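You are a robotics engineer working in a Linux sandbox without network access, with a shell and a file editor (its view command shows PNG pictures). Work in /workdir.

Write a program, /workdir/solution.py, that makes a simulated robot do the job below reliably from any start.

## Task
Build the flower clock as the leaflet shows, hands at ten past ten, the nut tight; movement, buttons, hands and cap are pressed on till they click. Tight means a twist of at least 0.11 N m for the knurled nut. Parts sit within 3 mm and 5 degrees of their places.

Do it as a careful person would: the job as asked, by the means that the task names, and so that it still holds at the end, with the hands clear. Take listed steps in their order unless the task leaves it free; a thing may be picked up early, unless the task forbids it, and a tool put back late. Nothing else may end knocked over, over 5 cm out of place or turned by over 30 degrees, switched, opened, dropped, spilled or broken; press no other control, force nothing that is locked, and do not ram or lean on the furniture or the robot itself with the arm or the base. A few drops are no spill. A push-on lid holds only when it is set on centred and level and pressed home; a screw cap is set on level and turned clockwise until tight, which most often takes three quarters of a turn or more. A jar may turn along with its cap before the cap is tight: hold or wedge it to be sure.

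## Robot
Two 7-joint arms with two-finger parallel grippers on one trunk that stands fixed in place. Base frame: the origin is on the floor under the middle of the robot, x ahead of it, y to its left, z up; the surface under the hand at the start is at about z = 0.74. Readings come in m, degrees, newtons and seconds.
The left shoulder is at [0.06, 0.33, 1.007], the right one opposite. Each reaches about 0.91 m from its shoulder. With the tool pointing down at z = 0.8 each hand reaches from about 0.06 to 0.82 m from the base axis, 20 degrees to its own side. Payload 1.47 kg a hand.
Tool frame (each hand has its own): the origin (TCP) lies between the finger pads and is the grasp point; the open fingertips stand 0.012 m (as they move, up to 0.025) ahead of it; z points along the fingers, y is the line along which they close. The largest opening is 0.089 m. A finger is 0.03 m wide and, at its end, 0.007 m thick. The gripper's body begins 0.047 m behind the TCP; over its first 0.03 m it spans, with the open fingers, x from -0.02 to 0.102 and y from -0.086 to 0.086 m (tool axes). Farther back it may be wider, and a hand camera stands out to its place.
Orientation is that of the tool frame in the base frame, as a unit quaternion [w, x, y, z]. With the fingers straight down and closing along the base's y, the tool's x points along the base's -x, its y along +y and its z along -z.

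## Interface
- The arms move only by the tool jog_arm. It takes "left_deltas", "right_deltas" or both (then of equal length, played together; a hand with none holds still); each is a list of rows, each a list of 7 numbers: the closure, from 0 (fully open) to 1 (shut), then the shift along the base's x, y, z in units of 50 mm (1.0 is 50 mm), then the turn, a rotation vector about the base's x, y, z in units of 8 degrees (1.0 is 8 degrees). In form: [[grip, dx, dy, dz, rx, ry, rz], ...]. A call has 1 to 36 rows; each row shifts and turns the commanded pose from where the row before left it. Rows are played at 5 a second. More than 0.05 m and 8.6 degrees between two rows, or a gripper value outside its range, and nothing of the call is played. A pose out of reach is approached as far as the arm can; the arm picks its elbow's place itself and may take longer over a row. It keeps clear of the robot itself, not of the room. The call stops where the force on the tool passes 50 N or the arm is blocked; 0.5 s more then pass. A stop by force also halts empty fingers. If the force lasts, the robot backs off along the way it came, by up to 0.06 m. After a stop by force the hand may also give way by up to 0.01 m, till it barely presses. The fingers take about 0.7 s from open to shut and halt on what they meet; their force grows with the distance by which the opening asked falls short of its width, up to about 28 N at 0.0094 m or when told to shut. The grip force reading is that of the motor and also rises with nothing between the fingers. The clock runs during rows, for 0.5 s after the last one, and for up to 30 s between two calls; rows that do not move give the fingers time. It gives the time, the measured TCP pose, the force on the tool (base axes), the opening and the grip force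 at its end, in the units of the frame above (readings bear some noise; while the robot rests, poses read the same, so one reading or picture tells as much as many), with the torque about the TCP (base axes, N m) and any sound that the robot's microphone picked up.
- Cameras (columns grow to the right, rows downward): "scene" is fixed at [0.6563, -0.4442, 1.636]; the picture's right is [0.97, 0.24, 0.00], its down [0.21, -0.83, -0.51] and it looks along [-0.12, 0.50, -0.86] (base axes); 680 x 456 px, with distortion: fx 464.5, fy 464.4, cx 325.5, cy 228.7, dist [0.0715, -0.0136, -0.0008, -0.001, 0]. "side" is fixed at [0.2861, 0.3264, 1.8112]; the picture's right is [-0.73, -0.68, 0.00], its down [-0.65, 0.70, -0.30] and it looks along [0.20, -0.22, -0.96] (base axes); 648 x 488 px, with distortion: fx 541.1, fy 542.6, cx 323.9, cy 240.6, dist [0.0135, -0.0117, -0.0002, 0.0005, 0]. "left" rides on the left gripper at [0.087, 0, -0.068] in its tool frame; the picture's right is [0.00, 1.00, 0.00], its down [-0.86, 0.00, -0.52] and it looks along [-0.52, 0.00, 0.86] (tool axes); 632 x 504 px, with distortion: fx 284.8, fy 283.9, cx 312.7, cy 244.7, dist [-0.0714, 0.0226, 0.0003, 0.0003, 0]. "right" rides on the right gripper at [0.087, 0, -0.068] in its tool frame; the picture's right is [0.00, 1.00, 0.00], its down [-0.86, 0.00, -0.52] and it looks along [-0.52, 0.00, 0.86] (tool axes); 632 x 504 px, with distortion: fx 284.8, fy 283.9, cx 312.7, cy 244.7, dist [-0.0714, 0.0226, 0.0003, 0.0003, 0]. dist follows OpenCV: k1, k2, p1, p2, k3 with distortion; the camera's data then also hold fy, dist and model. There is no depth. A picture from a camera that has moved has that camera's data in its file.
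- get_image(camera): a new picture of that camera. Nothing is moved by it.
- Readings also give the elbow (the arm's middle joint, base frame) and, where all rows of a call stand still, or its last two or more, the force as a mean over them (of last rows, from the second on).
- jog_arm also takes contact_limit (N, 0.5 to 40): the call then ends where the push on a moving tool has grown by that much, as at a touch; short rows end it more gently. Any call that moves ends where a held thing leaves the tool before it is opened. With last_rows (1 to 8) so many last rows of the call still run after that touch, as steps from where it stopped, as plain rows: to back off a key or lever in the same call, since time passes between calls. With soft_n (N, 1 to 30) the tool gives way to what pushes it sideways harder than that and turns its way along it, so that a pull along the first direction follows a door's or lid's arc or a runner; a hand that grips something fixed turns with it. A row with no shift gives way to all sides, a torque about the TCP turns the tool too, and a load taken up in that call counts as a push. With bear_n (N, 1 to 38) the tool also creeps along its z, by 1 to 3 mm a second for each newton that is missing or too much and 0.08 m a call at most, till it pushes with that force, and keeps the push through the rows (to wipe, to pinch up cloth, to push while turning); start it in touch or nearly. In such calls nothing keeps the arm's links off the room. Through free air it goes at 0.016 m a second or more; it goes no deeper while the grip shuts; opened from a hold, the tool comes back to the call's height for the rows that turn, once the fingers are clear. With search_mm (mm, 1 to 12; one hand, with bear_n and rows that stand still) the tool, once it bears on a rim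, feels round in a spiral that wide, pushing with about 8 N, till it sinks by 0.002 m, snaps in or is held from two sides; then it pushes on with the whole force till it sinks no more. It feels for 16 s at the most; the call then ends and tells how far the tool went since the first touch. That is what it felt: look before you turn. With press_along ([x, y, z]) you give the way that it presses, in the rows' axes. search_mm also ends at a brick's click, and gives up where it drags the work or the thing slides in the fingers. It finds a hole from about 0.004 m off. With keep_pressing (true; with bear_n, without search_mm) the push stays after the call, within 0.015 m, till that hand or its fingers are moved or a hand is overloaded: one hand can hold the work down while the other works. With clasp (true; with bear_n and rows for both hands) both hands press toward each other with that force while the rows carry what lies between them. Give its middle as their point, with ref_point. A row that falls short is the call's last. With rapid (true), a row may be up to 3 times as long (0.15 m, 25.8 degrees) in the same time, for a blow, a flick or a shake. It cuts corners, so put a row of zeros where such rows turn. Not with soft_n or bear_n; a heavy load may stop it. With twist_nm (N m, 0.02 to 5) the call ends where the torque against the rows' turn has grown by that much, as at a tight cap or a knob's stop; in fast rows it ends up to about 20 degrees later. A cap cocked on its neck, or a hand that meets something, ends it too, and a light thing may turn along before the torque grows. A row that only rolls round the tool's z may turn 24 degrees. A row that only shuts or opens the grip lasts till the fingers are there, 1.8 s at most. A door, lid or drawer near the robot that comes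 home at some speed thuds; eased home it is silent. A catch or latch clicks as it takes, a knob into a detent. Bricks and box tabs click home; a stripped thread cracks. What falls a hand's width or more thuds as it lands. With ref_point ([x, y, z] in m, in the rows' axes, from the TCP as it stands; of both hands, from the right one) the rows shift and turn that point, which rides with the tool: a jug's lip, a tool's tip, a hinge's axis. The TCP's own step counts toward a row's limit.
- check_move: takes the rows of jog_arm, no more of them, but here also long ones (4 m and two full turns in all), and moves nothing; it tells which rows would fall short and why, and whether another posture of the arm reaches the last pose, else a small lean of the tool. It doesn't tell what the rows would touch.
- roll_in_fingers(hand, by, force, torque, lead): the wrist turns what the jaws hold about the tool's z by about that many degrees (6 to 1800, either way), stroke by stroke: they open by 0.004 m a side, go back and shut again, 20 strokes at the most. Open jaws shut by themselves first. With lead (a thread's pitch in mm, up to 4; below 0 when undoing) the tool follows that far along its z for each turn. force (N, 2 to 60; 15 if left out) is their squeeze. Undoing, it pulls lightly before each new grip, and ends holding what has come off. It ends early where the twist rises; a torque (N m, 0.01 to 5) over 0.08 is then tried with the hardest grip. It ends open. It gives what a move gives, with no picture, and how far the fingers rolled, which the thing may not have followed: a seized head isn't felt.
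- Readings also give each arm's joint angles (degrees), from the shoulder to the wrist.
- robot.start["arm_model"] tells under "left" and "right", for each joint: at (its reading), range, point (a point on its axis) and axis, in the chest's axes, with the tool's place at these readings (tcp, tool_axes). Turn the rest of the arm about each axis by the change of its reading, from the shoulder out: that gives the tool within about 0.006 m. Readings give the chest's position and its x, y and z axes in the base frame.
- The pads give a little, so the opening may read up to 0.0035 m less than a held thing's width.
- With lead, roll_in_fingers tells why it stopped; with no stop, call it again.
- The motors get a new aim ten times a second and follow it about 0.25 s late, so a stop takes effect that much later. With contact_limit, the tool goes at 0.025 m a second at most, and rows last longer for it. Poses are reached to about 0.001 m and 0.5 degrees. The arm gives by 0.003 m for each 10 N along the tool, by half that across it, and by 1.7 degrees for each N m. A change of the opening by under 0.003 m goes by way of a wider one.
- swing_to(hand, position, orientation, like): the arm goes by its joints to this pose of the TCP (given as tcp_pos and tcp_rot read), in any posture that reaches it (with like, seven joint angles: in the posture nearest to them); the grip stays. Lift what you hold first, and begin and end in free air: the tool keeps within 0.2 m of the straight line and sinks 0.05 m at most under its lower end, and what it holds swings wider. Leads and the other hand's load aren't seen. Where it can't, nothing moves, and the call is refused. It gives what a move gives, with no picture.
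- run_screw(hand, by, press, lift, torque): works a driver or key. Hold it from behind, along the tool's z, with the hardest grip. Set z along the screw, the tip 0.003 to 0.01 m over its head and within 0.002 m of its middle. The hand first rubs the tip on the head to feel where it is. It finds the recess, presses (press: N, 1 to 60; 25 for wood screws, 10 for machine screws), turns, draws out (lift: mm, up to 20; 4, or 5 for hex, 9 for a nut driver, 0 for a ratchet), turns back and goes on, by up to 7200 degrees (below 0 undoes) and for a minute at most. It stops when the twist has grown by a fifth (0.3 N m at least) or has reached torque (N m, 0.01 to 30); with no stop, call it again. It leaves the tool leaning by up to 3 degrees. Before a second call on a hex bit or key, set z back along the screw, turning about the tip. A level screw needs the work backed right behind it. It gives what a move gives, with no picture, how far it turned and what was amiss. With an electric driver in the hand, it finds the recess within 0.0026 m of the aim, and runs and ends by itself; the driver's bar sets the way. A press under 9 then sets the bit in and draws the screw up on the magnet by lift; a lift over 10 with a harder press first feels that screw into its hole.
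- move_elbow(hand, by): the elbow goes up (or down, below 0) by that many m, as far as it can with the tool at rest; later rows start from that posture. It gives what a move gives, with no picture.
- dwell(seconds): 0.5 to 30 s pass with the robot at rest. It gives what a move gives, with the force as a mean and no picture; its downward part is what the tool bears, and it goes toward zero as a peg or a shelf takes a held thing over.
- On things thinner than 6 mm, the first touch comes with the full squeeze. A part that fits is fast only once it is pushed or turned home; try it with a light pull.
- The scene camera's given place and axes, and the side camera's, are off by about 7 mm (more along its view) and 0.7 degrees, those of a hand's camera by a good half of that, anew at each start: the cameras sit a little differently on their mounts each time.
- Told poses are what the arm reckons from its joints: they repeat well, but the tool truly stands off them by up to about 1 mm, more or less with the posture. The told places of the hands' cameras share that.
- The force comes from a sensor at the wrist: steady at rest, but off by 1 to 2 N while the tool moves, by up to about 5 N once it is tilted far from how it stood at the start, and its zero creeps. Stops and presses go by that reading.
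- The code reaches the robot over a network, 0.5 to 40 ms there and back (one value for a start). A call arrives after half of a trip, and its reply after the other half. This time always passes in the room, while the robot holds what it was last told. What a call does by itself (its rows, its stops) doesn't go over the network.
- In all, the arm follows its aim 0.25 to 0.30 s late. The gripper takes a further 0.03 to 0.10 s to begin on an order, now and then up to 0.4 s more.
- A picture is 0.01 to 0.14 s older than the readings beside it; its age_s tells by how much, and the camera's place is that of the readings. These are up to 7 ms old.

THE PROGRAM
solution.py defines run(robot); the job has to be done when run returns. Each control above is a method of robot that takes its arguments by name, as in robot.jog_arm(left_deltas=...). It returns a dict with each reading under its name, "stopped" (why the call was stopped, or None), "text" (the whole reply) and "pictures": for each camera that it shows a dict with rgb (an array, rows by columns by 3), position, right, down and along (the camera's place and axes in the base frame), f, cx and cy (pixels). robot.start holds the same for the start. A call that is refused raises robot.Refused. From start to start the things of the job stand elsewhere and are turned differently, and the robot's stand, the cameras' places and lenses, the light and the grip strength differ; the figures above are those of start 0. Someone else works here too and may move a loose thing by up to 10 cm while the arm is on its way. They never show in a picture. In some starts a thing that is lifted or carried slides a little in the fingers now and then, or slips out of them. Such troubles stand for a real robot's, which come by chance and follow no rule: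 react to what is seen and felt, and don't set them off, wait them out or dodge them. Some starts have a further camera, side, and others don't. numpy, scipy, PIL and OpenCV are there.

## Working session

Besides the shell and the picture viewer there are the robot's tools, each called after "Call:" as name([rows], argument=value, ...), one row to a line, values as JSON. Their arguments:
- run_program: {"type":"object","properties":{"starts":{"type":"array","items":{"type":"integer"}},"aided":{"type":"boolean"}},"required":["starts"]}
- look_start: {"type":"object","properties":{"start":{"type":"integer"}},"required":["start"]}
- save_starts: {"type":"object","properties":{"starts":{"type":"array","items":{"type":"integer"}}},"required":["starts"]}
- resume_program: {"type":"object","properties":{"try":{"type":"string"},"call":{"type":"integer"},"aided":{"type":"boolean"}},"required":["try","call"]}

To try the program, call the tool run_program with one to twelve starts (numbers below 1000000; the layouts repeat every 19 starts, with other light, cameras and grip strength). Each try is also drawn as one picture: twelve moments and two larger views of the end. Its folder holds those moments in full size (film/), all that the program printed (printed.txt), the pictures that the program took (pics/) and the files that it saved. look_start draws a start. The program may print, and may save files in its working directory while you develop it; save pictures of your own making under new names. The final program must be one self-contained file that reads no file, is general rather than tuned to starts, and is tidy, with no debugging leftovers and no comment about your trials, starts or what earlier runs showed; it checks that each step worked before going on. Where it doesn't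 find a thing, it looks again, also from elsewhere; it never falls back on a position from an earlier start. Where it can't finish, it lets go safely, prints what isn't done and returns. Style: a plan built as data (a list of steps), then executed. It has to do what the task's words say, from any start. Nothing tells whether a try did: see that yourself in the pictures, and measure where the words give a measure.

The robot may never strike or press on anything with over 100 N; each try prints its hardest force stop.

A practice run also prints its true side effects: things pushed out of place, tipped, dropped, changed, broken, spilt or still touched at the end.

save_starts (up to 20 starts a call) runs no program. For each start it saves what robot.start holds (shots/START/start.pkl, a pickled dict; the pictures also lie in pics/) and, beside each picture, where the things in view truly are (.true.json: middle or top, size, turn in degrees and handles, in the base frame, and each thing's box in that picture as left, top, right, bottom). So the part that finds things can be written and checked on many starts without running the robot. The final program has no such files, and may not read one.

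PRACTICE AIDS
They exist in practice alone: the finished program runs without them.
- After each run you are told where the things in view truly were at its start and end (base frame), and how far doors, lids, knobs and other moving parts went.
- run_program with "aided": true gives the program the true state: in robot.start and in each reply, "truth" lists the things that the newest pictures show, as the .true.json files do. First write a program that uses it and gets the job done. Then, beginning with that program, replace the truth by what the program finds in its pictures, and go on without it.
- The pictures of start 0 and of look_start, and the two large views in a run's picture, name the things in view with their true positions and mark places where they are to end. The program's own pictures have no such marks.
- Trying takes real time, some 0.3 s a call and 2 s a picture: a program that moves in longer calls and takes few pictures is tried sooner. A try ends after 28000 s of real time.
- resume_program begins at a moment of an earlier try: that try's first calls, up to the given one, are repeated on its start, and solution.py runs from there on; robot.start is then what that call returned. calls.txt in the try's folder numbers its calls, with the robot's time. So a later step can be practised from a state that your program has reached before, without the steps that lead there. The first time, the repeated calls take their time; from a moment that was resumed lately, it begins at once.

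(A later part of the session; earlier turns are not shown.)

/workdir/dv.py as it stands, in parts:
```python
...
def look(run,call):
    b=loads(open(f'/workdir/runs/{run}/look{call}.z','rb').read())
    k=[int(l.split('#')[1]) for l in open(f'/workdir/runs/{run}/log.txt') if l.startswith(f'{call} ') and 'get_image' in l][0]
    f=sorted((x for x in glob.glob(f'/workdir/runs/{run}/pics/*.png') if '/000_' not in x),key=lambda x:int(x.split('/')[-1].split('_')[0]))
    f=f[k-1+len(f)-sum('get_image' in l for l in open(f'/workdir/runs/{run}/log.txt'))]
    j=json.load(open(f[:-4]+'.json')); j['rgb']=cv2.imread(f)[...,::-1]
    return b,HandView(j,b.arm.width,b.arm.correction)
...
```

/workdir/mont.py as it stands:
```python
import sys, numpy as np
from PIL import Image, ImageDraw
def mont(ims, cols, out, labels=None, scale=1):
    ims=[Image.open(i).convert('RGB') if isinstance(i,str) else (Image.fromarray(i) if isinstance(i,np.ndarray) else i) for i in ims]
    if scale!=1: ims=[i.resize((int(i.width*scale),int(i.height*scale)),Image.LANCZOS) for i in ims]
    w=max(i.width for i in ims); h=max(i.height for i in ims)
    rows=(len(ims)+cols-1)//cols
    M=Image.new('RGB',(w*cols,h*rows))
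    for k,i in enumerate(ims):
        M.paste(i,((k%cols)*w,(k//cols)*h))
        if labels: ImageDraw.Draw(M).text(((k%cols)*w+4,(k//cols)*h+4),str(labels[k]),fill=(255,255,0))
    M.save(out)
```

```bash
cd /workdir; cat src/d_gripper.py src/e_scene.py; cat dv.py L ed.py
```

```text
# ---------------------------------------------------------------- the gripper

OPEN = 88.8 * MM
CAMERA_MOUNT = Pose((0.0864, 0, -0.068), turn((0, -31.12, 0)) @ turn((0, 0, 90)))


def tip_reach(width):
    """How far the fingertips stand ahead of the TCP; they swing forward as they close."""
    return 55 * MM * np.cos(np.arcsin((35.465 * MM - (OPEN - width) / 2) / (55 * MM))) - 30.04 * MM


def pointing_down(yaw, lean=0.0):
    """Tool axes with the camera looking toward yaw; a positive lean raises the camera's side."""
    return turn(UP * yaw) @ turn((0, 180 + lean, 0))


def slab(half_width, ys, zs, corner):
    """A plate across y with rounded corners; sizes in mm."""
    arc = [(corner * (np.cos(a) - 1), corner * (np.sin(a) - 1)) for a in np.radians([0, 22.5, 45, 67.5, 90])]
    return np.array([(side * (half_width + x), y, end) for side in (1, -1) for y in ys
                     for x, z in arc for end in (zs[0] - z, zs[1] + z)]) * MM


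FINGER = [slab(14.85, (0.05, 1.7), (-40.7, -1.35), 3.5), slab(16.87, (1.7, 6.07), (-41.7, -1.67), 3.7),
          box((-9.1, 9.1), (6.07, 12.8), (-46, -13.4))]


def both_sides(solids, width):
    return [(solid + (0.3 * MM, width / 2, tip_reach(width))) * (1, side, 1) for side in (1, -1) for solid in solids]


def linkage(width):
    """Solids, in the tool's frame, that enclose what the hand's camera sees behind the fingers."""
    knuckle = box((-16, 17), (4, 19), (-41, -52)) + (0, width / 2, tip_reach(width))
    link = np.vstack([knuckle, box((-16, 17), (9, 66), (-58, -62))])
    return [link, link * (1, -1, 1), box((-20, 20), (-70, 70), (-45, -60))]


class HandView(View):
    """A picture from a hand's camera, with the tool's pose and with the fingers masked."""

    def __init__(self, picture, width, correction=None):
        super().__init__(picture, correction or Pose())
        self.picture, self.width = picture, width
        self.tool = self.told * CAMERA_MOUNT.inverse()
        gripper = both_sides(FINGER, width) + linkage(width)
        self.hidden = self.mask([self.tool(solid) for solid in gripper], 2 if correction else 16)

    def unmasked(self):
        """For a held part, which lies in front of the fingers."""
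        view = copy.copy(self)
        view.hidden = np.zeros_like(self.hidden)
        return view


def camera_correction(view, level):
    """Where a hand's camera truly sits, relative to its told place, or None if the fingers are unclear.

    The seen pose of a level thing gives the camera's tilt; the open fingers give the rest.
    """
    view.camera = Pose(view.camera.p, turn(np.degrees(np.cross(level.R[:, 2], UP))) @ view.camera.R)
    fingers, along = both_sides(FINGER, view.width), view.camera.R[:, 2]
    view.hidden = view.mask([view.tool(solid) for solid in linkage(view.width)], 12)
    guesses = [view.tool.shifted(along * depth * MM) for depth in range(-14, 15, 2)]
    seen = roughly(view, fingers, guesses, 24, normal=along)[0]
    for rim in (9, 5, 5):
        inside = cv2.erode(view.mask([seen(solid) for solid in fingers]), np.ones((rim, rim), np.uint8))
        view.hidden = inside | view.mask([seen(solid) for solid in linkage(view.width)], 2)
        fit = Fit([view], fingers, Pose(seen.p, view.tool.R), [3 * MM] * 3 + [0.01, 0.01, 0.5])
        seen = fit.pose
    return view.told.inverse() * view.tool * seen.inverse() * view.camera if fit.support > 0.7 else None


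# ---------------------------------------------------------------- the table and what lies on it

CELL = 2 * MM
MAP_X, MAP_Y = np.arange(0.15, 1.2, CELL), np.arange(-0.75, 0.85, CELL)
GRID = np.dstack([*np.meshgrid(MAP_X, MAP_Y, indexing="ij"), np.zeros((len(MAP_X), len(MAP_Y)))])
NOMINAL_MAT_HEIGHT = 0.749
RESTING_LEVELS = np.array([-9, 0, 8, 17, 23.3, 31.3]) * MM  # table, mat, blocks, stand, movement, dial
FOUND = 0.45
TURNED_OVER = turn((180, 0, 0))


def cells(points):
    """Rows and columns of the map's cells under points."""
    index = np.round((np.asarray(points)[..., :2] - (MAP_X[0], MAP_Y[0])) / CELL).astype(int)
    return np.clip(index[..., 0], 0, len(MAP_X) - 1), np.clip(index[..., 1], 0, len(MAP_Y) - 1)


def stamp(heights, solids):
    """The height map raised to the tops of the solids."""
    heights = heights.copy()
    for solid in solids:
        row, column = cells(solid)
        patch = heights[row.min():row.max() + 1, column.min():column.max() + 1]
        corners = np.c_[column - column.min(), row - row.min()].astype(np.int32)
        np.maximum(patch, cv2.fillConvexPoly(np.zeros_like(patch), cv2.convexHull(corners), solid[:, 2].max()), patch)
    return heights


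def from_above(view, image, z, hidden=None):
    """An image of the view laid onto the map at height z; NaN where the view shows nothing."""
    pixels = view.project(GRID + UP * z)
    return np.where(view.shows(pixels, hidden), sample(image.astype(np.float32), pixels), np.nan)


def disc(size):
    return cv2.getStructuringElement(cv2.MORPH_ELLIPSE, (size, size))


@dataclass(eq=False)
class Thing:
    """A part as it was last seen. score tells how well it matched, scale from how near it was seen."""
    kind: Kind
    pose: Pose
    score: float = 1.0
    scale: float = 0.0

    @property
    def middle(self):
        return self.pose(UP * self.kind.height / 2)

    @property
    def body(self):
        return [self.pose(solid) for solid in self.kind.body]

    @property
    def upright(self):
        return self.pose.tilt < 15

    def turned_over(self):
        return replace(self, pose=self.pose * Pose(UP * self.kind.height, TURNED_OVER))

    def overlaps(self, other):
        reach = min(self.kind.radius + other.kind.radius, 25 * MM)
        return np.linalg.norm(self.middle - other.middle) < 0.8 * reach


def paint_share(view, paint, pose, hidden=None):
    """How much of its paint a part shows at a pose: the least share among its patches."""
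    shares = []
    for points, colours in paint:
        pixels = view.project(pose(points))
        column, row = np.round(pixels[view.shows(pixels, hidden)]).astype(int).T
        shares.append(view.coloured(colours)[row, column].mean() if len(row) > 2 else 0.2)
    return min(shares)


def judge(view, kind, fit, behind=()):
    """The thing that a fit stands for, scored by its edges and its colours."""
    thing = Thing(kind, fit.pose, scale=view.scale(fit.pose.p))
    hidden = view.hidden | view.mask(behind)
    share = paint_share(view, kind.paint, thing.pose, hidden)
    if kind in BUTTONS and share < 0.35:
        inside = (view.mask(thing.body) & ~hidden) > 0
        share = max(share, min(0.45, view.coloured(kind.mark)[inside].sum() / (inside.sum() + 1)))
        plain = paint_share(view, [(ring(r, kind.height / MM), kind.mark + " glare") for r in (5.5, 10)], fit.pose, hidden)
        facing = fit.pose.R[:, 2] @ unit(view.camera.p - thing.middle) > 0.4
        if facing and plain > 0.8 and paint_share(view, kind.paint[1:], fit.pose, hidden) < 0.1:
            thing, share = thing.turned_over(), 0.55
        elif thing.pose.tilt > 90:
            thing = thing.turned_over()
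    if kind is NUT and thing.pose.tilt > 90:
        thing = thing.turned_over()
    in_view = min(1.0, fit.count / (0.45 * np.pi * kind.radius * thing.scale))
    thing.score = fit.support * min(1.0, 0.25 + share) * np.sqrt(in_view) / (1 + max(abs(fit.bloom) - 0.4, 0))
    thing.dbg=(round(fit.support,2),round(share,2),round(in_view,2),round(fit.bloom,2))
    return thing


def match_level(view, kind, pixel, level, behind):
    """The best match for a level part whose mark shows at a pixel."""
    mark = view.on_plane(pixel, UP * (level + kind.mark_at[2]))
    if kind is CASE:
        mark = roughly(view, CASE_RIM, [Pose(mark - kind.mark_at)], 24)[0](kind.mark_at)
    yaws = [0] if kind.round else range(0, 360, 4 if kind is CASE else 8)
    guesses = [Pose.level(mark, yaw) * Pose(-np.array(kind.mark_at)) for yaw in yaws]
    if not kind.round:
        shares = [paint_share(view, kind.paint, guess) + 0.2 * paint_share(view, kind.paint[:1], guess)
                  for guess in guesses]
        if max(shares) < 0.3:
            return Thing(kind, guesses[0], 0.0)
        guesses = [guesses[i] for i in np.argsort(shares)[::-1][:5]]
    guess = roughly(view, kind.shape, guesses, int(min(7 * MM * view.scale(mark), 24)) + 1, behind)[0]
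    spread = [3 * MM, 3 * MM, 1 * MM if kind in (DIAL, CASE) else 0.2 * MM, 0.01, 0.01, 0.01 if kind.round else 5]
    reaches = (8, 6, 4, 3, 2, 1.5) if kind.radius > 20 * MM else (3, 2, 1.5)
    return judge(view, kind, Fit([view], kind.shape, guess, spread, behind=behind, reaches=reaches), behind)


def fit_freely(views, kind, pose, behind, reaches=(3, 2, 1.5)):
    """A round part fitted in all its freedoms."""
    fit = Fit(views, kind.shape, pose, [3 * MM, 3 * MM, 3 * MM, 12, 12, 0.01], pose.R, behind, reaches)
    return judge(views[-1], kind, fit, behind)


def match_tumbled(view, kind, pixel, level, behind):
    """The best match, around a pixel, for a round part that leans, or lies on its side, at a level."""
    guesses = []
    for tilt, yaw in [(0, 0)] + [(tilt, yaw) for tilt in (25, 47, 69, 90, 115) for yaw in range(0, 360, 24)]:
        R = turn(UP * yaw) @ turn((0, tilt, 0))
        height = kind.radius * np.sin(np.radians(tilt)) + kind.height / 2 * abs(R[2, 2])
        middle = view.on_plane(pixel, UP * (level + height))
        if R[:, 2] @ (view.camera.p - middle) > 0:
            guesses.append(Pose(middle - R[:, 2] * kind.height / 2, R))
    radius = int(4 * MM * view.scale(guesses[0].p)) + 1
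    shifted = sorted((roughly(view, kind.shape, [guess], radius, behind) for guess in guesses), key=lambda s: -s[1])
    return max((fit_freely([view], kind, pose, behind) for pose, _ in shifted[:6]), key=lambda thing: thing.score)


class Scene:
    """The board, the leaflet, the clock as far as it is built, and the loose parts as they were last seen."""

    def __init__(self):
        self.things = []
        self.board = self.leaflet = self.fixed = self.clock = None

    @property
    def mat_height(self):
        return self.board.p[2]

    def locate_board(self, views, height=NOMINAL_MAT_HEIGHT, height_doubt=5 * MM):
        """Finds the board by its green mat, and the leaflet behind it; tells whether the whole mat was seen."""
        green = np.any([from_above(view, view.coloured("mat"), height) > 0.5 for view in views], 0).astype(np.uint8)
        _, labels, stats, _ = cv2.connectedComponentsWithStats(cv2.morphologyEx(green, cv2.MORPH_OPEN, disc(5)))
        if len(stats) < 2:
            return False
        mat = np.argwhere(labels == 1 + stats[1:, cv2.CC_STAT_AREA].argmax()).astype(np.float32)
        middle, size, angle = cv2.minAreaRect(mat)
        if not np.allclose(sorted(size), np.ptp(MAT, axis=0)[:2] / CELL, rtol=0.15):
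            return False
        guess = Pose.level((*(np.array(middle) * CELL + (MAP_X[0], MAP_Y[0])), height),
                           (angle + (90 if size[0] > size[1] else 0) + 90) % 180 - 90)
        self.board = Fit(views, [RAIL[1::2], MAT], guess, [10 * MM, 10 * MM, height_doubt, 0.01, 0.01, 2],
                         reaches=(12, 8, 6, 4, 3, 2)).pose
        self.leaflet = self.locate_leaflet(views)
        x, y, _ = np.moveaxis(self.leaflet.inverse()(GRID), -1, 0)
        depth, half_width, top = LEAFLET[3]
        tent = np.maximum(1 - abs(x / depth - 1), 0) * top * (abs(y) < half_width)
        self.fixed = stamp((self.leaflet.p[2] + tent).astype(np.float32), map(self.board, [MAT] + FIXTURES))
        return True

    def locate_leaflet(self, views):
        """Its front edge is the line behind the rail where the table gives way to something paler."""
        evidence = []
        for view in views:
            hidden = view.hidden | view.mask([self.board(RAIL), self.board(MAT)], 2)
            shade = from_above(view, np.log(view.smooth.mean(2) + 25), self.mat_height - BOARD_THICKNESS, hidden)
            rise = np.roll(shade, -2, 0) + np.roll(shade, -3, 0) - 2 * np.roll(shade, 2, 0)
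            evidence.append(np.clip([rise, 2 * (np.roll(shade, -4, 0) - np.nanmedian(shade))], -0.5, 0.5))
        merit = (np.nansum(evidence, 0) / (np.isfinite(evidence).sum(0) + 0.5)).sum(0)
        middles = self.board(box(np.arange(165, 300, 2), np.arange(-260, 260, 4), (-BOARD_THICKNESS / MM,)))
        poses = [Pose.level((0, 0, 0), self.board.yaw + yaw) for yaw in range(-15, 16)]
        scores = np.array([merit[cells(middles[:, None] + np.linspace(*pose(LEAFLET[:2]), 108))].sum(1) for pose in poses])
        best_pose, best_middle = np.unravel_index(scores.argmax(), scores.shape)
        return poses[best_pose].shifted(middles[best_middle])

    def solids(self, without=None, least_radius=0.0):
        things = self.things + [self.clock] * (self.clock is not None)
        return [solid for thing in things if thing is not without and thing.kind.radius > least_radius
                for solid in thing.body]

    def heights(self, without=None):
        return stamp(self.fixed, self.solids(without))

    def forget(self, thing):
        self.things = [other for other in self.things if other is not thing]

    def known(self, kind):
        return sorted((thing for thing in self.things if thing.kind is kind), key=lambda thing: -thing.score)

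    def in_the_way(self, point, level):
        """The solids near a point that stand higher than a level and may hide what lies there."""
        return [solid for solid in self.solids(least_radius=20 * MM) + [self.board(RAIL)]
                if solid[:, 2].max() > level + 3 * MM
                and np.all(abs(point - solid.mean(0))[:2] < np.ptp(solid, axis=0)[:2] / 2 + 50 * MM)]

    def spots(self, view, kind, hidden):
        """Of the patches of a part's mark colour that have about the right size: the middle and how full they are."""
        mask = cv2.morphologyEx(view.coloured(kind.mark) & ~hidden, cv2.MORPH_CLOSE, disc(3))
        if kind in (RUBBER_WASHER, HOUR_HAND, MINUTE_HAND, CASE):
            mask = cv2.morphologyEx(mask, cv2.MORPH_OPEN, disc(3))
        for x, y, w, h, area in cv2.connectedComponentsWithStats(mask)[2][1:]:
            if area < 14:
                continue
            pixel = (x + (w - 1) / 2, y + (h - 1) / 2)
            point = view.on_plane(pixel, self.board.p + UP * kind.mark_at[2])
            size, on_board = kind.mark_size * view.scale(point), self.board.inverse()(point)[:2]
            if 0.45 < max(w, h) / size < 2.2 and np.all((on_board > WORK_AREA[0]) & (on_board < WORK_AREA[1])):
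                yield pixel, point, area / size ** 2

    def levels(self, view, kind, pixel, ground):
        """The heights at which a part whose mark shows at a pixel could rest."""
        if kind in (DIAL, CASE):
            return [self.mat_height + (DIAL_STAND.p[2] if kind is DIAL else 0)]
        reach = max(kind.mark_size / 2, kind.radius) / MM
        footprint = np.vstack([ring(share * reach, 0) for share in (0, 0.5, 1)])

        levels = []
        for level in self.mat_height + RESTING_LEVELS:
            under = ground[cells(view.on_plane(pixel, UP * (level + kind.mark_at[2])) + footprint)]
            under = under[abs(under - level) < 1.1 * MM]
            if len(under) > 0.1 * len(footprint):
                levels.append(float(under.max()))
        return levels

    def detect(self, view, kinds, near=None, radius=0.0, tumbled=BUTTONS):
        """The parts of these kinds that a picture shows, near a point or anywhere."""
        large = self.solids(least_radius=20 * MM) if max(kind.radius for kind in kinds) < 20 * MM else []
        ground = stamp(self.fixed, large)
        small = [solid for solid in large if np.ptp(solid, axis=0)[:2].max() < 60 * MM]
        hidden = view.hidden | view.mask(small + [self.leaflet(LEAFLET)], 2)
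        found, unclear = [], []
        for kind in kinds:
            marks = [thing.pose(kind.mark_at) for thing in self.known(kind) if near is not None and thing.upright]
            expected = [(view.project(mark), mark, 0.0) for mark in marks if view.shows(view.project(mark[None]))[0]]
            for pixel, point, fill in [*self.spots(view, kind, hidden), *expected]:
                if near is not None and flat(point - near) > radius + kind.radius:
                    continue
                levels = self.levels(view, kind, pixel, ground)
                for level in levels:
                    behind = self.in_the_way(point, level) if large else []
                    thing = match_level(view, kind, pixel, level, behind)
                    bearing = ground[cells(thing.pose(ring(0.4 * kind.radius / MM, 0)))].max()
                    thing.score *= 1.0 if kind is DIAL or abs(bearing - level) < 0.2 * MM else 0.8
                    found.append(thing)
                if kind.tumbles and kind in tumbled and levels and fill > 0.2:
                    unclear.append((kind, pixel, point, levels[0]))
        for kind, pixel, point, level in unclear:
            spot = view.on_plane(pixel, UP * (level + kind.height))
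            if not any(flat(thing.middle - spot) < 12 * MM and thing.score > 0.75 for thing in found):
                thing = match_tumbled(view, kind, pixel, level, self.in_the_way(point, level + 10 * MM))
                thing.score *= 0.9
                found.append(thing)
        best = []
        for thing in sorted(found, key=lambda thing: -thing.score):
            if thing.score > FOUND and not any(thing.overlaps(other) for other in best):
                best.append(thing)
        return best

    def review(self, view, kinds, thing):
        """Renews, from a close picture, what lies around a thing; returns it as it lies now, if it is still there."""
        large = [thing.kind] if thing.kind.radius > 20 * MM else []
        self.things = [other for other in self.things if other is not thing or not large]
        self.note(self.detect(view, large, thing.pose.p, 0.14) if large else [])
        small = [kind for kind in kinds if kind.radius < 20 * MM]
        seen = self.detect(view, small, thing.pose.p, 0.14, BUTTONS + [thing.kind])
        self.things = [other for other in self.things if other is not thing and (
            other.kind not in small or flat(other.middle - thing.middle) > 50 * MM
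            or not view.shows(view.project(other.middle[None]))[0])]
        self.note(seen)
        here = [other for other in self.known(thing.kind) if flat(other.middle - thing.middle) < 25 * MM]
        return here[0] if here else None

    def note(self, things):
        """Enters what was seen; of two things in one place, the one that was seen better stays."""
        for thing in things:
            rivals = [other for other in self.things if thing.overlaps(other)]
            if all(thing.score ** 3 * thing.scale > other.score ** 3 * other.scale for other in rivals):
                self.things = [other for other in self.things if other not in rivals] + [thing]


def assembly(base, parts):
    """The clock as one kind of thing: its base with the parts, given as (kind, pose on the base), fitted to it."""
    shape = [pose(solid) for kind, pose in parts for solid in kind.shape]
    shape = sorted((solid for solid in shape if solid[:, 2].max() > 0), key=lambda solid: -solid[:, 2].max())
    return replace(base, shape=shape + base.shape,
                   body=base.body + [pose(solid) for kind, pose in parts for solid in kind.body])
"""dev: reload a look from a run"""
from lab import *
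exec(open('/workdir/src/z_dev.py').read().split('_LOG = [None]')[0]+"\nclass Tap: pass\n")
def look(run,call):
    b=loads(open(f'/workdir/runs/{run}/look{call}.z','rb').read())
    k=[int(l.split('#')[1]) for l in open(f'/workdir/runs/{run}/log.txt') if l.startswith(f'{call} ') and 'get_image' in l][0]
    f=sorted((x for x in glob.glob(f'/workdir/runs/{run}/pics/*.png') if '/000_' not in x),key=lambda x:int(x.split('/')[-1].split('_')[0]))
    f=f[k-1+len(f)-sum('get_image' in l for l in open(f'/workdir/runs/{run}/log.txt'))]
    j=json.load(open(f[:-4]+'.json')); j['rgb']=cv2.imread(f)[...,::-1]
    return b,HandView(j,b.arm.width,b.arm.correction)
def mm(p): return '(' + ' '.join(f'{x * 1000:.1f}' for x in p) + ')'
def ps(p): return f'{mm(p.p)} y{p.yaw:.1f} t{p.tilt:.1f}'
#!/bin/bash
# L run_start pattern [before] [after] [matches]: log excerpts
grep -v "get_image" runs/$1/log.txt | sed -E 's/stopped in row ([0-9]*) \([a-z]* hand\): /STOP\1 /; s/contact_limit/cl/; s/ [0-9]\.[0-9]s:/:/; s/the force on the tool changed.{0,3}//; s/ a0 / /; s/ Tz-?0\.0[01]? / /; s/ +/ /g; s/\{.cl.: ([0-9.]*)\}/cl\1/; s/, /,/g; s/(take|lower|go|let_go)\.//g' | grep -v -E "${X:-^$}" | grep -E -m${5:-1} -B${3:-5} -A${4:-5} "$2" | cut -c1-${W:-150}
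def sub(p,a,b):
    p='/workdir/'+p; s=open(p).read(); assert s.count(a)==1,(p,a,s.count(a)); open(p,'w').write(s.replace(a,b))
```

```bash
cd /workdir; W=170 ./L 019_start3 '=== step 17' 0 75
```

```text
=== step 17 hour hand after call 526
 plan_grasp: hour hand (711.8 -205.4 757.1) y-89.7 t0.0 s0.94: right grip (711.8 -200.4 782.9) yaw 90 lean 0 in(5.0 -0.0 25.8) ground True play 0.006
527 819s l use.swing_home 16r d(-355.8 366.2 158.3) a46 -> (338.0 469.6 999.1) F[-0.4,0.1,0.5] Tz-0.02 w31.3 g0.1 q12,7,-18 
528 820s l use.swing_home swing_to #119 -> (339.6 470.2 1000.0) F[-0.6,0.0,0.4] Tz-0.02 w31.3 g0.1 q-0,-0,0 
529 823s r travel 14r d(371.2 270.9 -158.1) a63 -> (712.0 -199.4 841.5) F[0.4,-0.4,-0.2] w26.4 g0.0 q15,-12,107 
 inspect: hour hand (711.8 -205.4 757.1) y-89.7 t0.0 s0.94 -> None
531 830s r find.look_from.travel 28r d(-30.4 -29.6 106.8) a219 -> (682.1 -229.0 949.6) F[0.6,-0.3,-0.3] w88.7 g0.0 q56,-36,-101 
 plan_grasp: hour hand (711.6 -206.0 757.1) y-90.2 t0.0 s0.97: right grip (711.7 -201.0 782.9) yaw 90 lean 0 in(5.0 0.0 25.7) ground True play 0.006
533 836s r travel 28r d(29.8 29.2 -107.1) a219 -> (711.9 -199.1 841.2) F[0.9,-0.7,-0.2] w25.7 g0.2 q15,-12,108 
 inspect: hour hand (711.6 -206.0 757.1) y-90.2 t0.0 s0.97 -> None
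535 843s r find.look_from.travel 28r d(-30.4 -29.9 107.2) a219 -> (682.3 -228.8 950.0) F[0.8,-0.2,-0.6] w88.3 g0.0 q56,-37,-101 
 plan_grasp: hour hand (711.7 -206.1 757.1) y-90.3 t0.0 s0.95: right CARRY (711.7 -206.1 782.9) yaw -90 lean 0 in(0.0 0.0 25.7) ground True play 0.006
537 845s r travel 6r d(29.7 24.2 -107.4) a40 -> (711.9 -204.7 842.2) F[0.6,-0.4,-0.3] w26.0 g0.1 q45,-38,-61 
 inspect: hour hand (711.7 -206.1 757.1) y-90.3 t0.0 s0.95 -> hour hand (711.8 -206.4 757.1) y-90.0 t0.0 s0.92
 plan_grasp: hour hand (711.8 -206.4 757.1) y-90.0 t0.0 s0.92: right CARRY (711.8 -206.4 782.9) yaw -90 lean 0 in(0.0 0.0 25.7) ground True play 0.006
539 846s r grasp.travel 2r d(-0.1 -0.3 -1.0) -> (711.5 -205.3 841.6) F[0.7,-0.3,0.0] w26.0 g0.0 q45,-38,-61 
540 848s r grasp.move 4r d(0.4 0.4 -45.3) -> (711.7 -205.4 795.6) F[0.7,-0.6,-0.2] w26.0 g0.1 q43,-39,-61 
541 850s r grasp.feel 10r d(0.2 0.5 -16.7) cl2.0 -> (712.0 -204.6 782.0) F[0.9,-0.3,0.3] w26.0 g0.1 q42,-40,-60 STOP9 
542 851s r grasp.shift 2r d(0.0 0.0 0.9) -> (711.8 -204.7 783.1) F[0.8,-0.4,-0.3] w26.0 g0.0 q42,-40,-60 
543 852s r grasp.close_on 1r d(0.0 0.0 0.0) -> (711.9 -204.7 783.1) F[0.7,-0.5,-0.3] w13.9 g27.9 q42,-40,-60 
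544 855s r set_down.travel 11r d(-155.8 132.2 59.2) a10 -> (555.5 -72.6 841.6) F[0.9,-0.5,-0.3] w13.9 g27.7 q54,-36,-49 
545 856s r set_down.move 4r d(0.6 0.1 -47.3) -> (557.0 -72.6 794.3) F[0.8,-0.1,0.0] w13.9 g27.8 q50,-40,-47 
546 858s r set_down.feel 10r d(0.0 0.0 -26.0) cl2.0 -> (556.7 -72.1 775.1) F[0.5,-0.5,0.0] w13.9 g28.1 q48,-41,-46 STOP9 
547 859s r set_down.release.open_to 1r d(0.0 0.0 0.0) -> (556.7 -72.1 775.1) F[0.7,-0.4,-0.3] w20.8 g0.2 q48,-41,-46 
 plan_grasp: hour hand (556.6 -73.5 749.9) y-80.0 t0.0 s2.00: left grip (555.7 -68.5 775.7) yaw 100 lean 0 in(5.0 0.0 25.7) ground True play 0.006
548 863s r use.swing_home 17r d(-216.6 -396.4 224.3) a54 -> (340.4 -468.6 1000.5) F[0.9,-0.5,-0.5] w20.8 g0.0 q26,16,-88 
549 866s r use.swing_home swing_to #124 -> (340.0 -469.9 1000.1) F[0.6,-0.5,-0.2] w20.8 g0.1 q0,0,-0 
550 870s l travel 17r d(214.8 -539.8 -157.0) a107 -> (553.9 -69.0 843.1) F[-0.6,0.5,-0.2] Tz-0.02 w26.0 g0.1 q27,-20,-30 
 inspect: hour hand (556.6 -73.5 749.9) y-80.0 t0.0 s2.00 -> None
552 875s l find.look_from.use.swing_home 18r d(-215.1 537.9 156.6) a65 -> (340.0 469.1 998.8) F[-0.7,0.3,-0.1] w26.4 g0.0 q-3,-2,-40 
553 877s l find.look_from.use.swing_home swing_to #125 -> (340.1 470.2 1000.2) F[-0.6,0.5,0.1] Tz-0.02 w26.4 g0.1 q1,1,-1 
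554 882s r find.look_from.travel 23r d(151.5 390.8 -51.6) a176 -> (491.9 -78.2 949.7) F[0.2,-0.6,-0.5] w88.7 g0.1 q13,-2,-118 
 plan_grasp: hour hand (556.4 -73.6 749.2) y-79.3 t0.0 s0.91: right grip (555.5 -68.6 774.9) yaw 101 lean 0 in(5.0 -0.0 25.7) ground True play 0.006
556 889s r travel 31r d(63.8 11.0 -107.3) a229 -> (555.2 -65.9 841.4) F[0.4,-0.4,-0.2] w26.4 g0.1 q-12,6,103 
 inspect: hour hand (556.4 -73.6 749.2) y-79.3 t0.0 s0.91 -> None
558 896s r find.look_from.travel 31r d(-63.5 -13.5 107.1) a229 -> (492.0 -81.3 949.6) F[0.5,0.0,-0.5] w88.7 g0.1 q16,-3,-118 
 plan_grasp: hour hand (555.7 -73.6 749.2) y-79.3 t0.0 s0.95: left grip (554.8 -68.7 774.9) yaw -79 lean 0 in(-5.0 0.0 25.7) ground True play 0.006
560 900s r use.swing_home 12r d(-151.5 -387.2 50.0) a56 -> (340.6 -468.3 998.6) F[0.5,-0.3,-0.1] w88.7 g0.0 q-12,-7,-113 
561 904s r use.swing_home swing_to #128 -> (339.7 -469.8 999.7) F[0.3,-0.4,-0.2] w88.7 g0.0 q0,0,-0 
562 908s l travel 17r d(213.4 -539.9 -157.3) a64 -> (552.8 -69.3 842.7) F[-0.9,0.6,0.5] w26.4 g0.1 q32,-24,143 
 inspect: hour hand (555.7 -73.6 749.2) y-79.3 t0.0 s0.95 -> hour hand (557.4 -70.9 749.1) y-80.2 t0.0 s0.95
 plan_grasp: hour hand (557.4 -70.9 749.1) y-80.2 t0.0 s0.95: left grip (556.5 -66.0 774.9) yaw -80 lean 0 in(-5.0 -0.0 25.8) ground True play 0.006
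564 909s l grasp.travel 3r d(2.8 2.0 -1.2) a9 -> (555.7 -67.3 842.1) F[-0.6,0.1,0.1] Tz-0.03 w26.4 g0.2 q31,-24,152 
565 910s l grasp.move 4r d(-0.3 0.2 -53.4) -> (555.0 -67.1 788.7) F[-0.6,0.6,0.2] Tz-0.02 w26.0 g0.0 q29,-25,153 
566 913s l grasp.feel 10r d(0.4 -0.0 -17.4) cl2.0 -> (555.3 -67.0 774.1) F[-0.8,0.4,0.4] Tz-0.02 w26.0 g0.1 q28,-26,153 STOP10 
567 914s l grasp.shift 2r d(0.0 0.0 0.9) -> (555.3 -67.0 775.2) F[-0.7,0.5,0.1] Tz-0.02 w26.4 g0.0 q28,-26,153 
568 915s l grasp.close_on 1r d(0.0 0.0 0.0) -> (555.3 -67.0 775.2) F[-0.6,0.7,0.0] Tz-0.02 w0.0 g22.0 q28,-26,153 
569 916s l open_to 1r d(0.0 0.0 0.0) -> (555.3 -67.0 775.2) F[-0.7,0.6,-0.1] Tz-0.02 w8.1 g0.1 q28,-26,153 
570 918s l travel 6r d(0.0 0.0 66.4) -> (555.4 -67.0 841.0) F[-1.0,0.4,0.0] Tz-0.02 w8.1 g0.0 q29,-22,151 
571 923s l find_clock.look_from.use.swing_home 18r d(-216.5 535.8 158.8) a65 -> (339.7 467.4 1000.0) F[-0.5,0.5,0.2] Tz-0.02 w8.1 g0.1 q-0,0,139 
572 927s l find_clock.look_from.use.swing_home swing_to #129 -> (340.0 469.9 1000.0) F[-0.7,0.4,0.1] Tz-0.02 w8.1 g0.0 q-1,-1,1 
573 932s r find_clock.look_from.travel 25r d(152.0 540.6 -51.2) a189 -> (490.5 70.9 948.8) F[0.6,-0.5,0.1] w88.7 g0.0 q25,-11,-113 
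 see_clock: True (636.7 63.5 781.4) y-1.1 t0.2 [sup 0.82 n763 b-0.00]
575 937s r look_from.travel 17r d(146.4 -5.9 -105.1) a130 -> (637.8 64.1 843.4) F[0.5,0.2,-0.4] w88.7 g0.0 q-4,5,-3 
577 938s r on_seat.travel 3r d(0.0 0.0 0.3) -> (637.9 63.8 843.7) F[0.4,0.0,-0.3] w88.7 g0.2 q-4,5,-3 
 see_clock: True (637.0 63.6 781.9) y-1.0 t0.1 [sup 0.85 n1308 b-0.11]
 seen_at: hour hand (636.5 63.3 796.6) y53.2 t0.1 s0.07 miss (-0.5 0.2 3.7) y-0.8 t0.0 [sup 0.30 n115 b0.05]
 seen_at: hour hand (636.6 63.7 797.6) y53.1 t0.1 s0.07 miss (-0.1 0.4 4.7) y-0.8 t0.0 [sup 0.30 n115 b0.17]
 seen_at: hour hand (637.0 63.8 798.8) y53.8 t0.1 s0.07 miss (0.2 0.1 6.0) y-0.1 t0.0 [sup 0.30 n115 b0.21]
 seen_at: hour hand (636.9 63.8 804.3) y56.1 t0.1 s0.07 miss (0.2 0.2 11.4) y2.1 t0.0 [sup 0.27 n138 b-0.08]
 seen_at: hour hand (636.9 64.0 808.2) y55.8 t0.1 s0.07 miss (0.3 0.3 15.3) y1.8 t0.0 [sup 0.28 n144 b-0.20]
 seen_at: hour hand (637.0 63.8 810.9) y55.7 t0.1 s0.06 miss (0.2 0.1 18.0) y1.7 t0.0 [sup 0.25 n146 b-0.01]
579 940s r on_seat.travel 10r d(-0.6 1.2 0.0) a70 -> (636.7 64.9 844.3) F[0.3,-0.6,-0.6] w88.7 g0.1 q-34,5,75 
 see_clock: True (637.1 63.3 781.7) y-1.0 t0.2 [sup 0.86 n1312 b-0.10]
 seen_at: hour hand (636.6 63.6 796.9) y48.1 t0.2 s0.10 miss (-0.2 0.6 4.1) y-5.9 t0.0 [sup 0.41 n115 b-0.12]
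 seen_at: hour hand (636.9 63.6 798.4) y50.6 t0.2 s0.09 miss (0.0 0.3 5.7) y-3.4 t0.0 [sup 0.36 n119 b0.15]
 seen_at: hour hand (637.3 63.4 799.7) y52.0 t0.2 s0.08 miss (0.1 -0.1 7.0) y-2.0 t0.0 [sup 0.33 n124 b0.18]
 seen_at: hour hand (637.1 63.1 805.0) y54.2 t0.2 s0.08 miss (-0.3 -0.2 12.3) y0.2 t0.0 [sup 0.31 n141 b-0.14]
 seen_at: hour hand (637.1 63.2 808.3) y54.0 t0.2 s0.05 miss (-0.2 -0.1 15.6) y-0.0 t0.0 [sup 0.20 n148 b-0.28]
 seen_at: hour hand (637.3 63.1 810.9) y57.5 t0.2 s0.04 miss (-0.2 -0.3 18.2) y3.5 t0.0 [sup 0.17 n150 b0.01]
581 943s r on_seat.travel 10r d(0.4 -0.3 -0.4) a70 -> (636.9 64.6 843.9) F[0.6,-0.1,-0.4] Tz0.03 w88.7 g0.0 q-5,5,-3 
 see_clock: True (637.0 63.6 781.8) y-1.0 t0.1 [sup 0.86 n1307 b-0.13]
 seen_at: hour hand (636.5 63.6 796.7) y50.6 t0.1 s0.07 miss (-0.3 0.3 3.8) y-3.4 t0.0 [sup 0.27 n114 b-0.08]
 seen_at: hour hand (636.8 63.7 797.8) y54.2 t0.1 s0.07 miss (-0.1 0.3 5.0) y0.3 t0.0 [sup 0.27 n114 b0.22]
 seen_at: hour hand (636.9 64.0 798.9) y53.8 t0.1 s0.08 miss (0.3 0.3 6.1) y-0.1 t0.0 [sup 0.30 n116 b0.29]
 seen_at: hour hand (637.0 63.7 803.8) y55.7 t0.1 s0.07 miss (0.1 0.0 11.0) y1.7 t0.0 [sup 0.26 n137 b-0.10]
```

```bash
cd /workdir; X='seen_at|see_clock|swing|travel' W=170 ./L 019_start3 '^581 ' 0 75; cat lab.py
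```

```text
"""dev helpers on top of the src modules"""
import sys,glob,json,pickle,time,os
sys.path.insert(0,'/workdir')
for _f in sorted(glob.glob('/workdir/src/[a-y]_*.py')): exec(compile(open(_f).read(),_f,'exec'))
from geo import load_cam
from mont import mont
np.set_printoptions(precision=4,suppress=True,linewidth=200)
def fixpose(f): return Pose(f[:3],turn(f[3:]))
def pics14(s): return sorted(x for x in glob.glob(f'/workdir/runs/014_start{s}/pics/*.png') if '/000_' not in x)
def truth(s): 
    T={}
    for f in glob.glob(f'/workdir/shots/{s}/pics/*.true.json'):
        for t in json.load(open(f))['things']: T[(t['name'],tuple(t['centre']))]=t
    return list(T.values())
def dial_xy(s): return np.array([t for t in truth(s) if 'dial' in t['name']][0]['centre'][:2])
def draw(v,solids,size=500,pad=10,behind=(),box=None):
    P,uv,n=v.outline(solids,behind)
    if len(uv)==0: return np.zeros((50,50,3),np.uint8)
    lo=np.maximum(uv.min(0)-pad,0).astype(int); hi=np.minimum(uv.max(0)+pad,v.rgb.shape[1::-1]).astype(int)
    if box is not None: lo,hi=np.array(box[:2]),np.array(box[2:])
    k=size/max(hi-lo)
    im=cv2.resize(v.rgb[lo[1]:hi[1],lo[0]:hi[0]],None,fx=k,fy=k,interpolation=cv2.INTER_CUBIC)
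    if im.mean()<90: im=(255*(im/255.)**.6).astype(np.uint8)
    for p in uv: cv2.circle(im,tuple(((p-lo+.5)*k-.5).round().astype(int).tolist()),1 if k>3 else 0,(255,0,0),-1)
    return im
def ortho(v,pose,z,half,res,c=(0,0)):
    n=int(2*half/res); g=(np.arange(n)-(n-1)/2)*res
    X=c[0]-g[:,None]+0*g[None]; Y=c[1]-g[None]+0*g[:,None]
    return sample(v.rgb,v.project(pose(np.dstack([X,Y,np.full_like(X,z)]))),cv2.INTER_CUBIC)
def grid(im,half,res,step=.01,c=(0,0)):
    im=im.copy(); n=im.shape[0]
    for k in np.arange(-20,21):
        for ax in (0,1):
            i=int(round((n-1)/2-(k*step-c[ax])/res))
            if 0<=i<n:
                if ax==0: im[i,::4]=(255,0,0) if k==0 else (0,0,255)
                else: im[::4,i]=(255,0,0) if k==0 else (0,0,255)
    return im
```

```bash
cd /workdir; cat > t33.py <<'E'
from dv import *
ims=[]
for call in (530,538,551,563,574):
    b,v=look('019_start3',call)
    ims.append(cv2.resize(v.rgb,None,fx=.8,fy=.8))
ims.append(ims[0]*0)
cv2.imwrite('v/a.png',np.vstack([np.hstack(ims[:3]),np.hstack(ims[3:])])[...,::-1])
E
python t33.py
```

```text
(no output)
```

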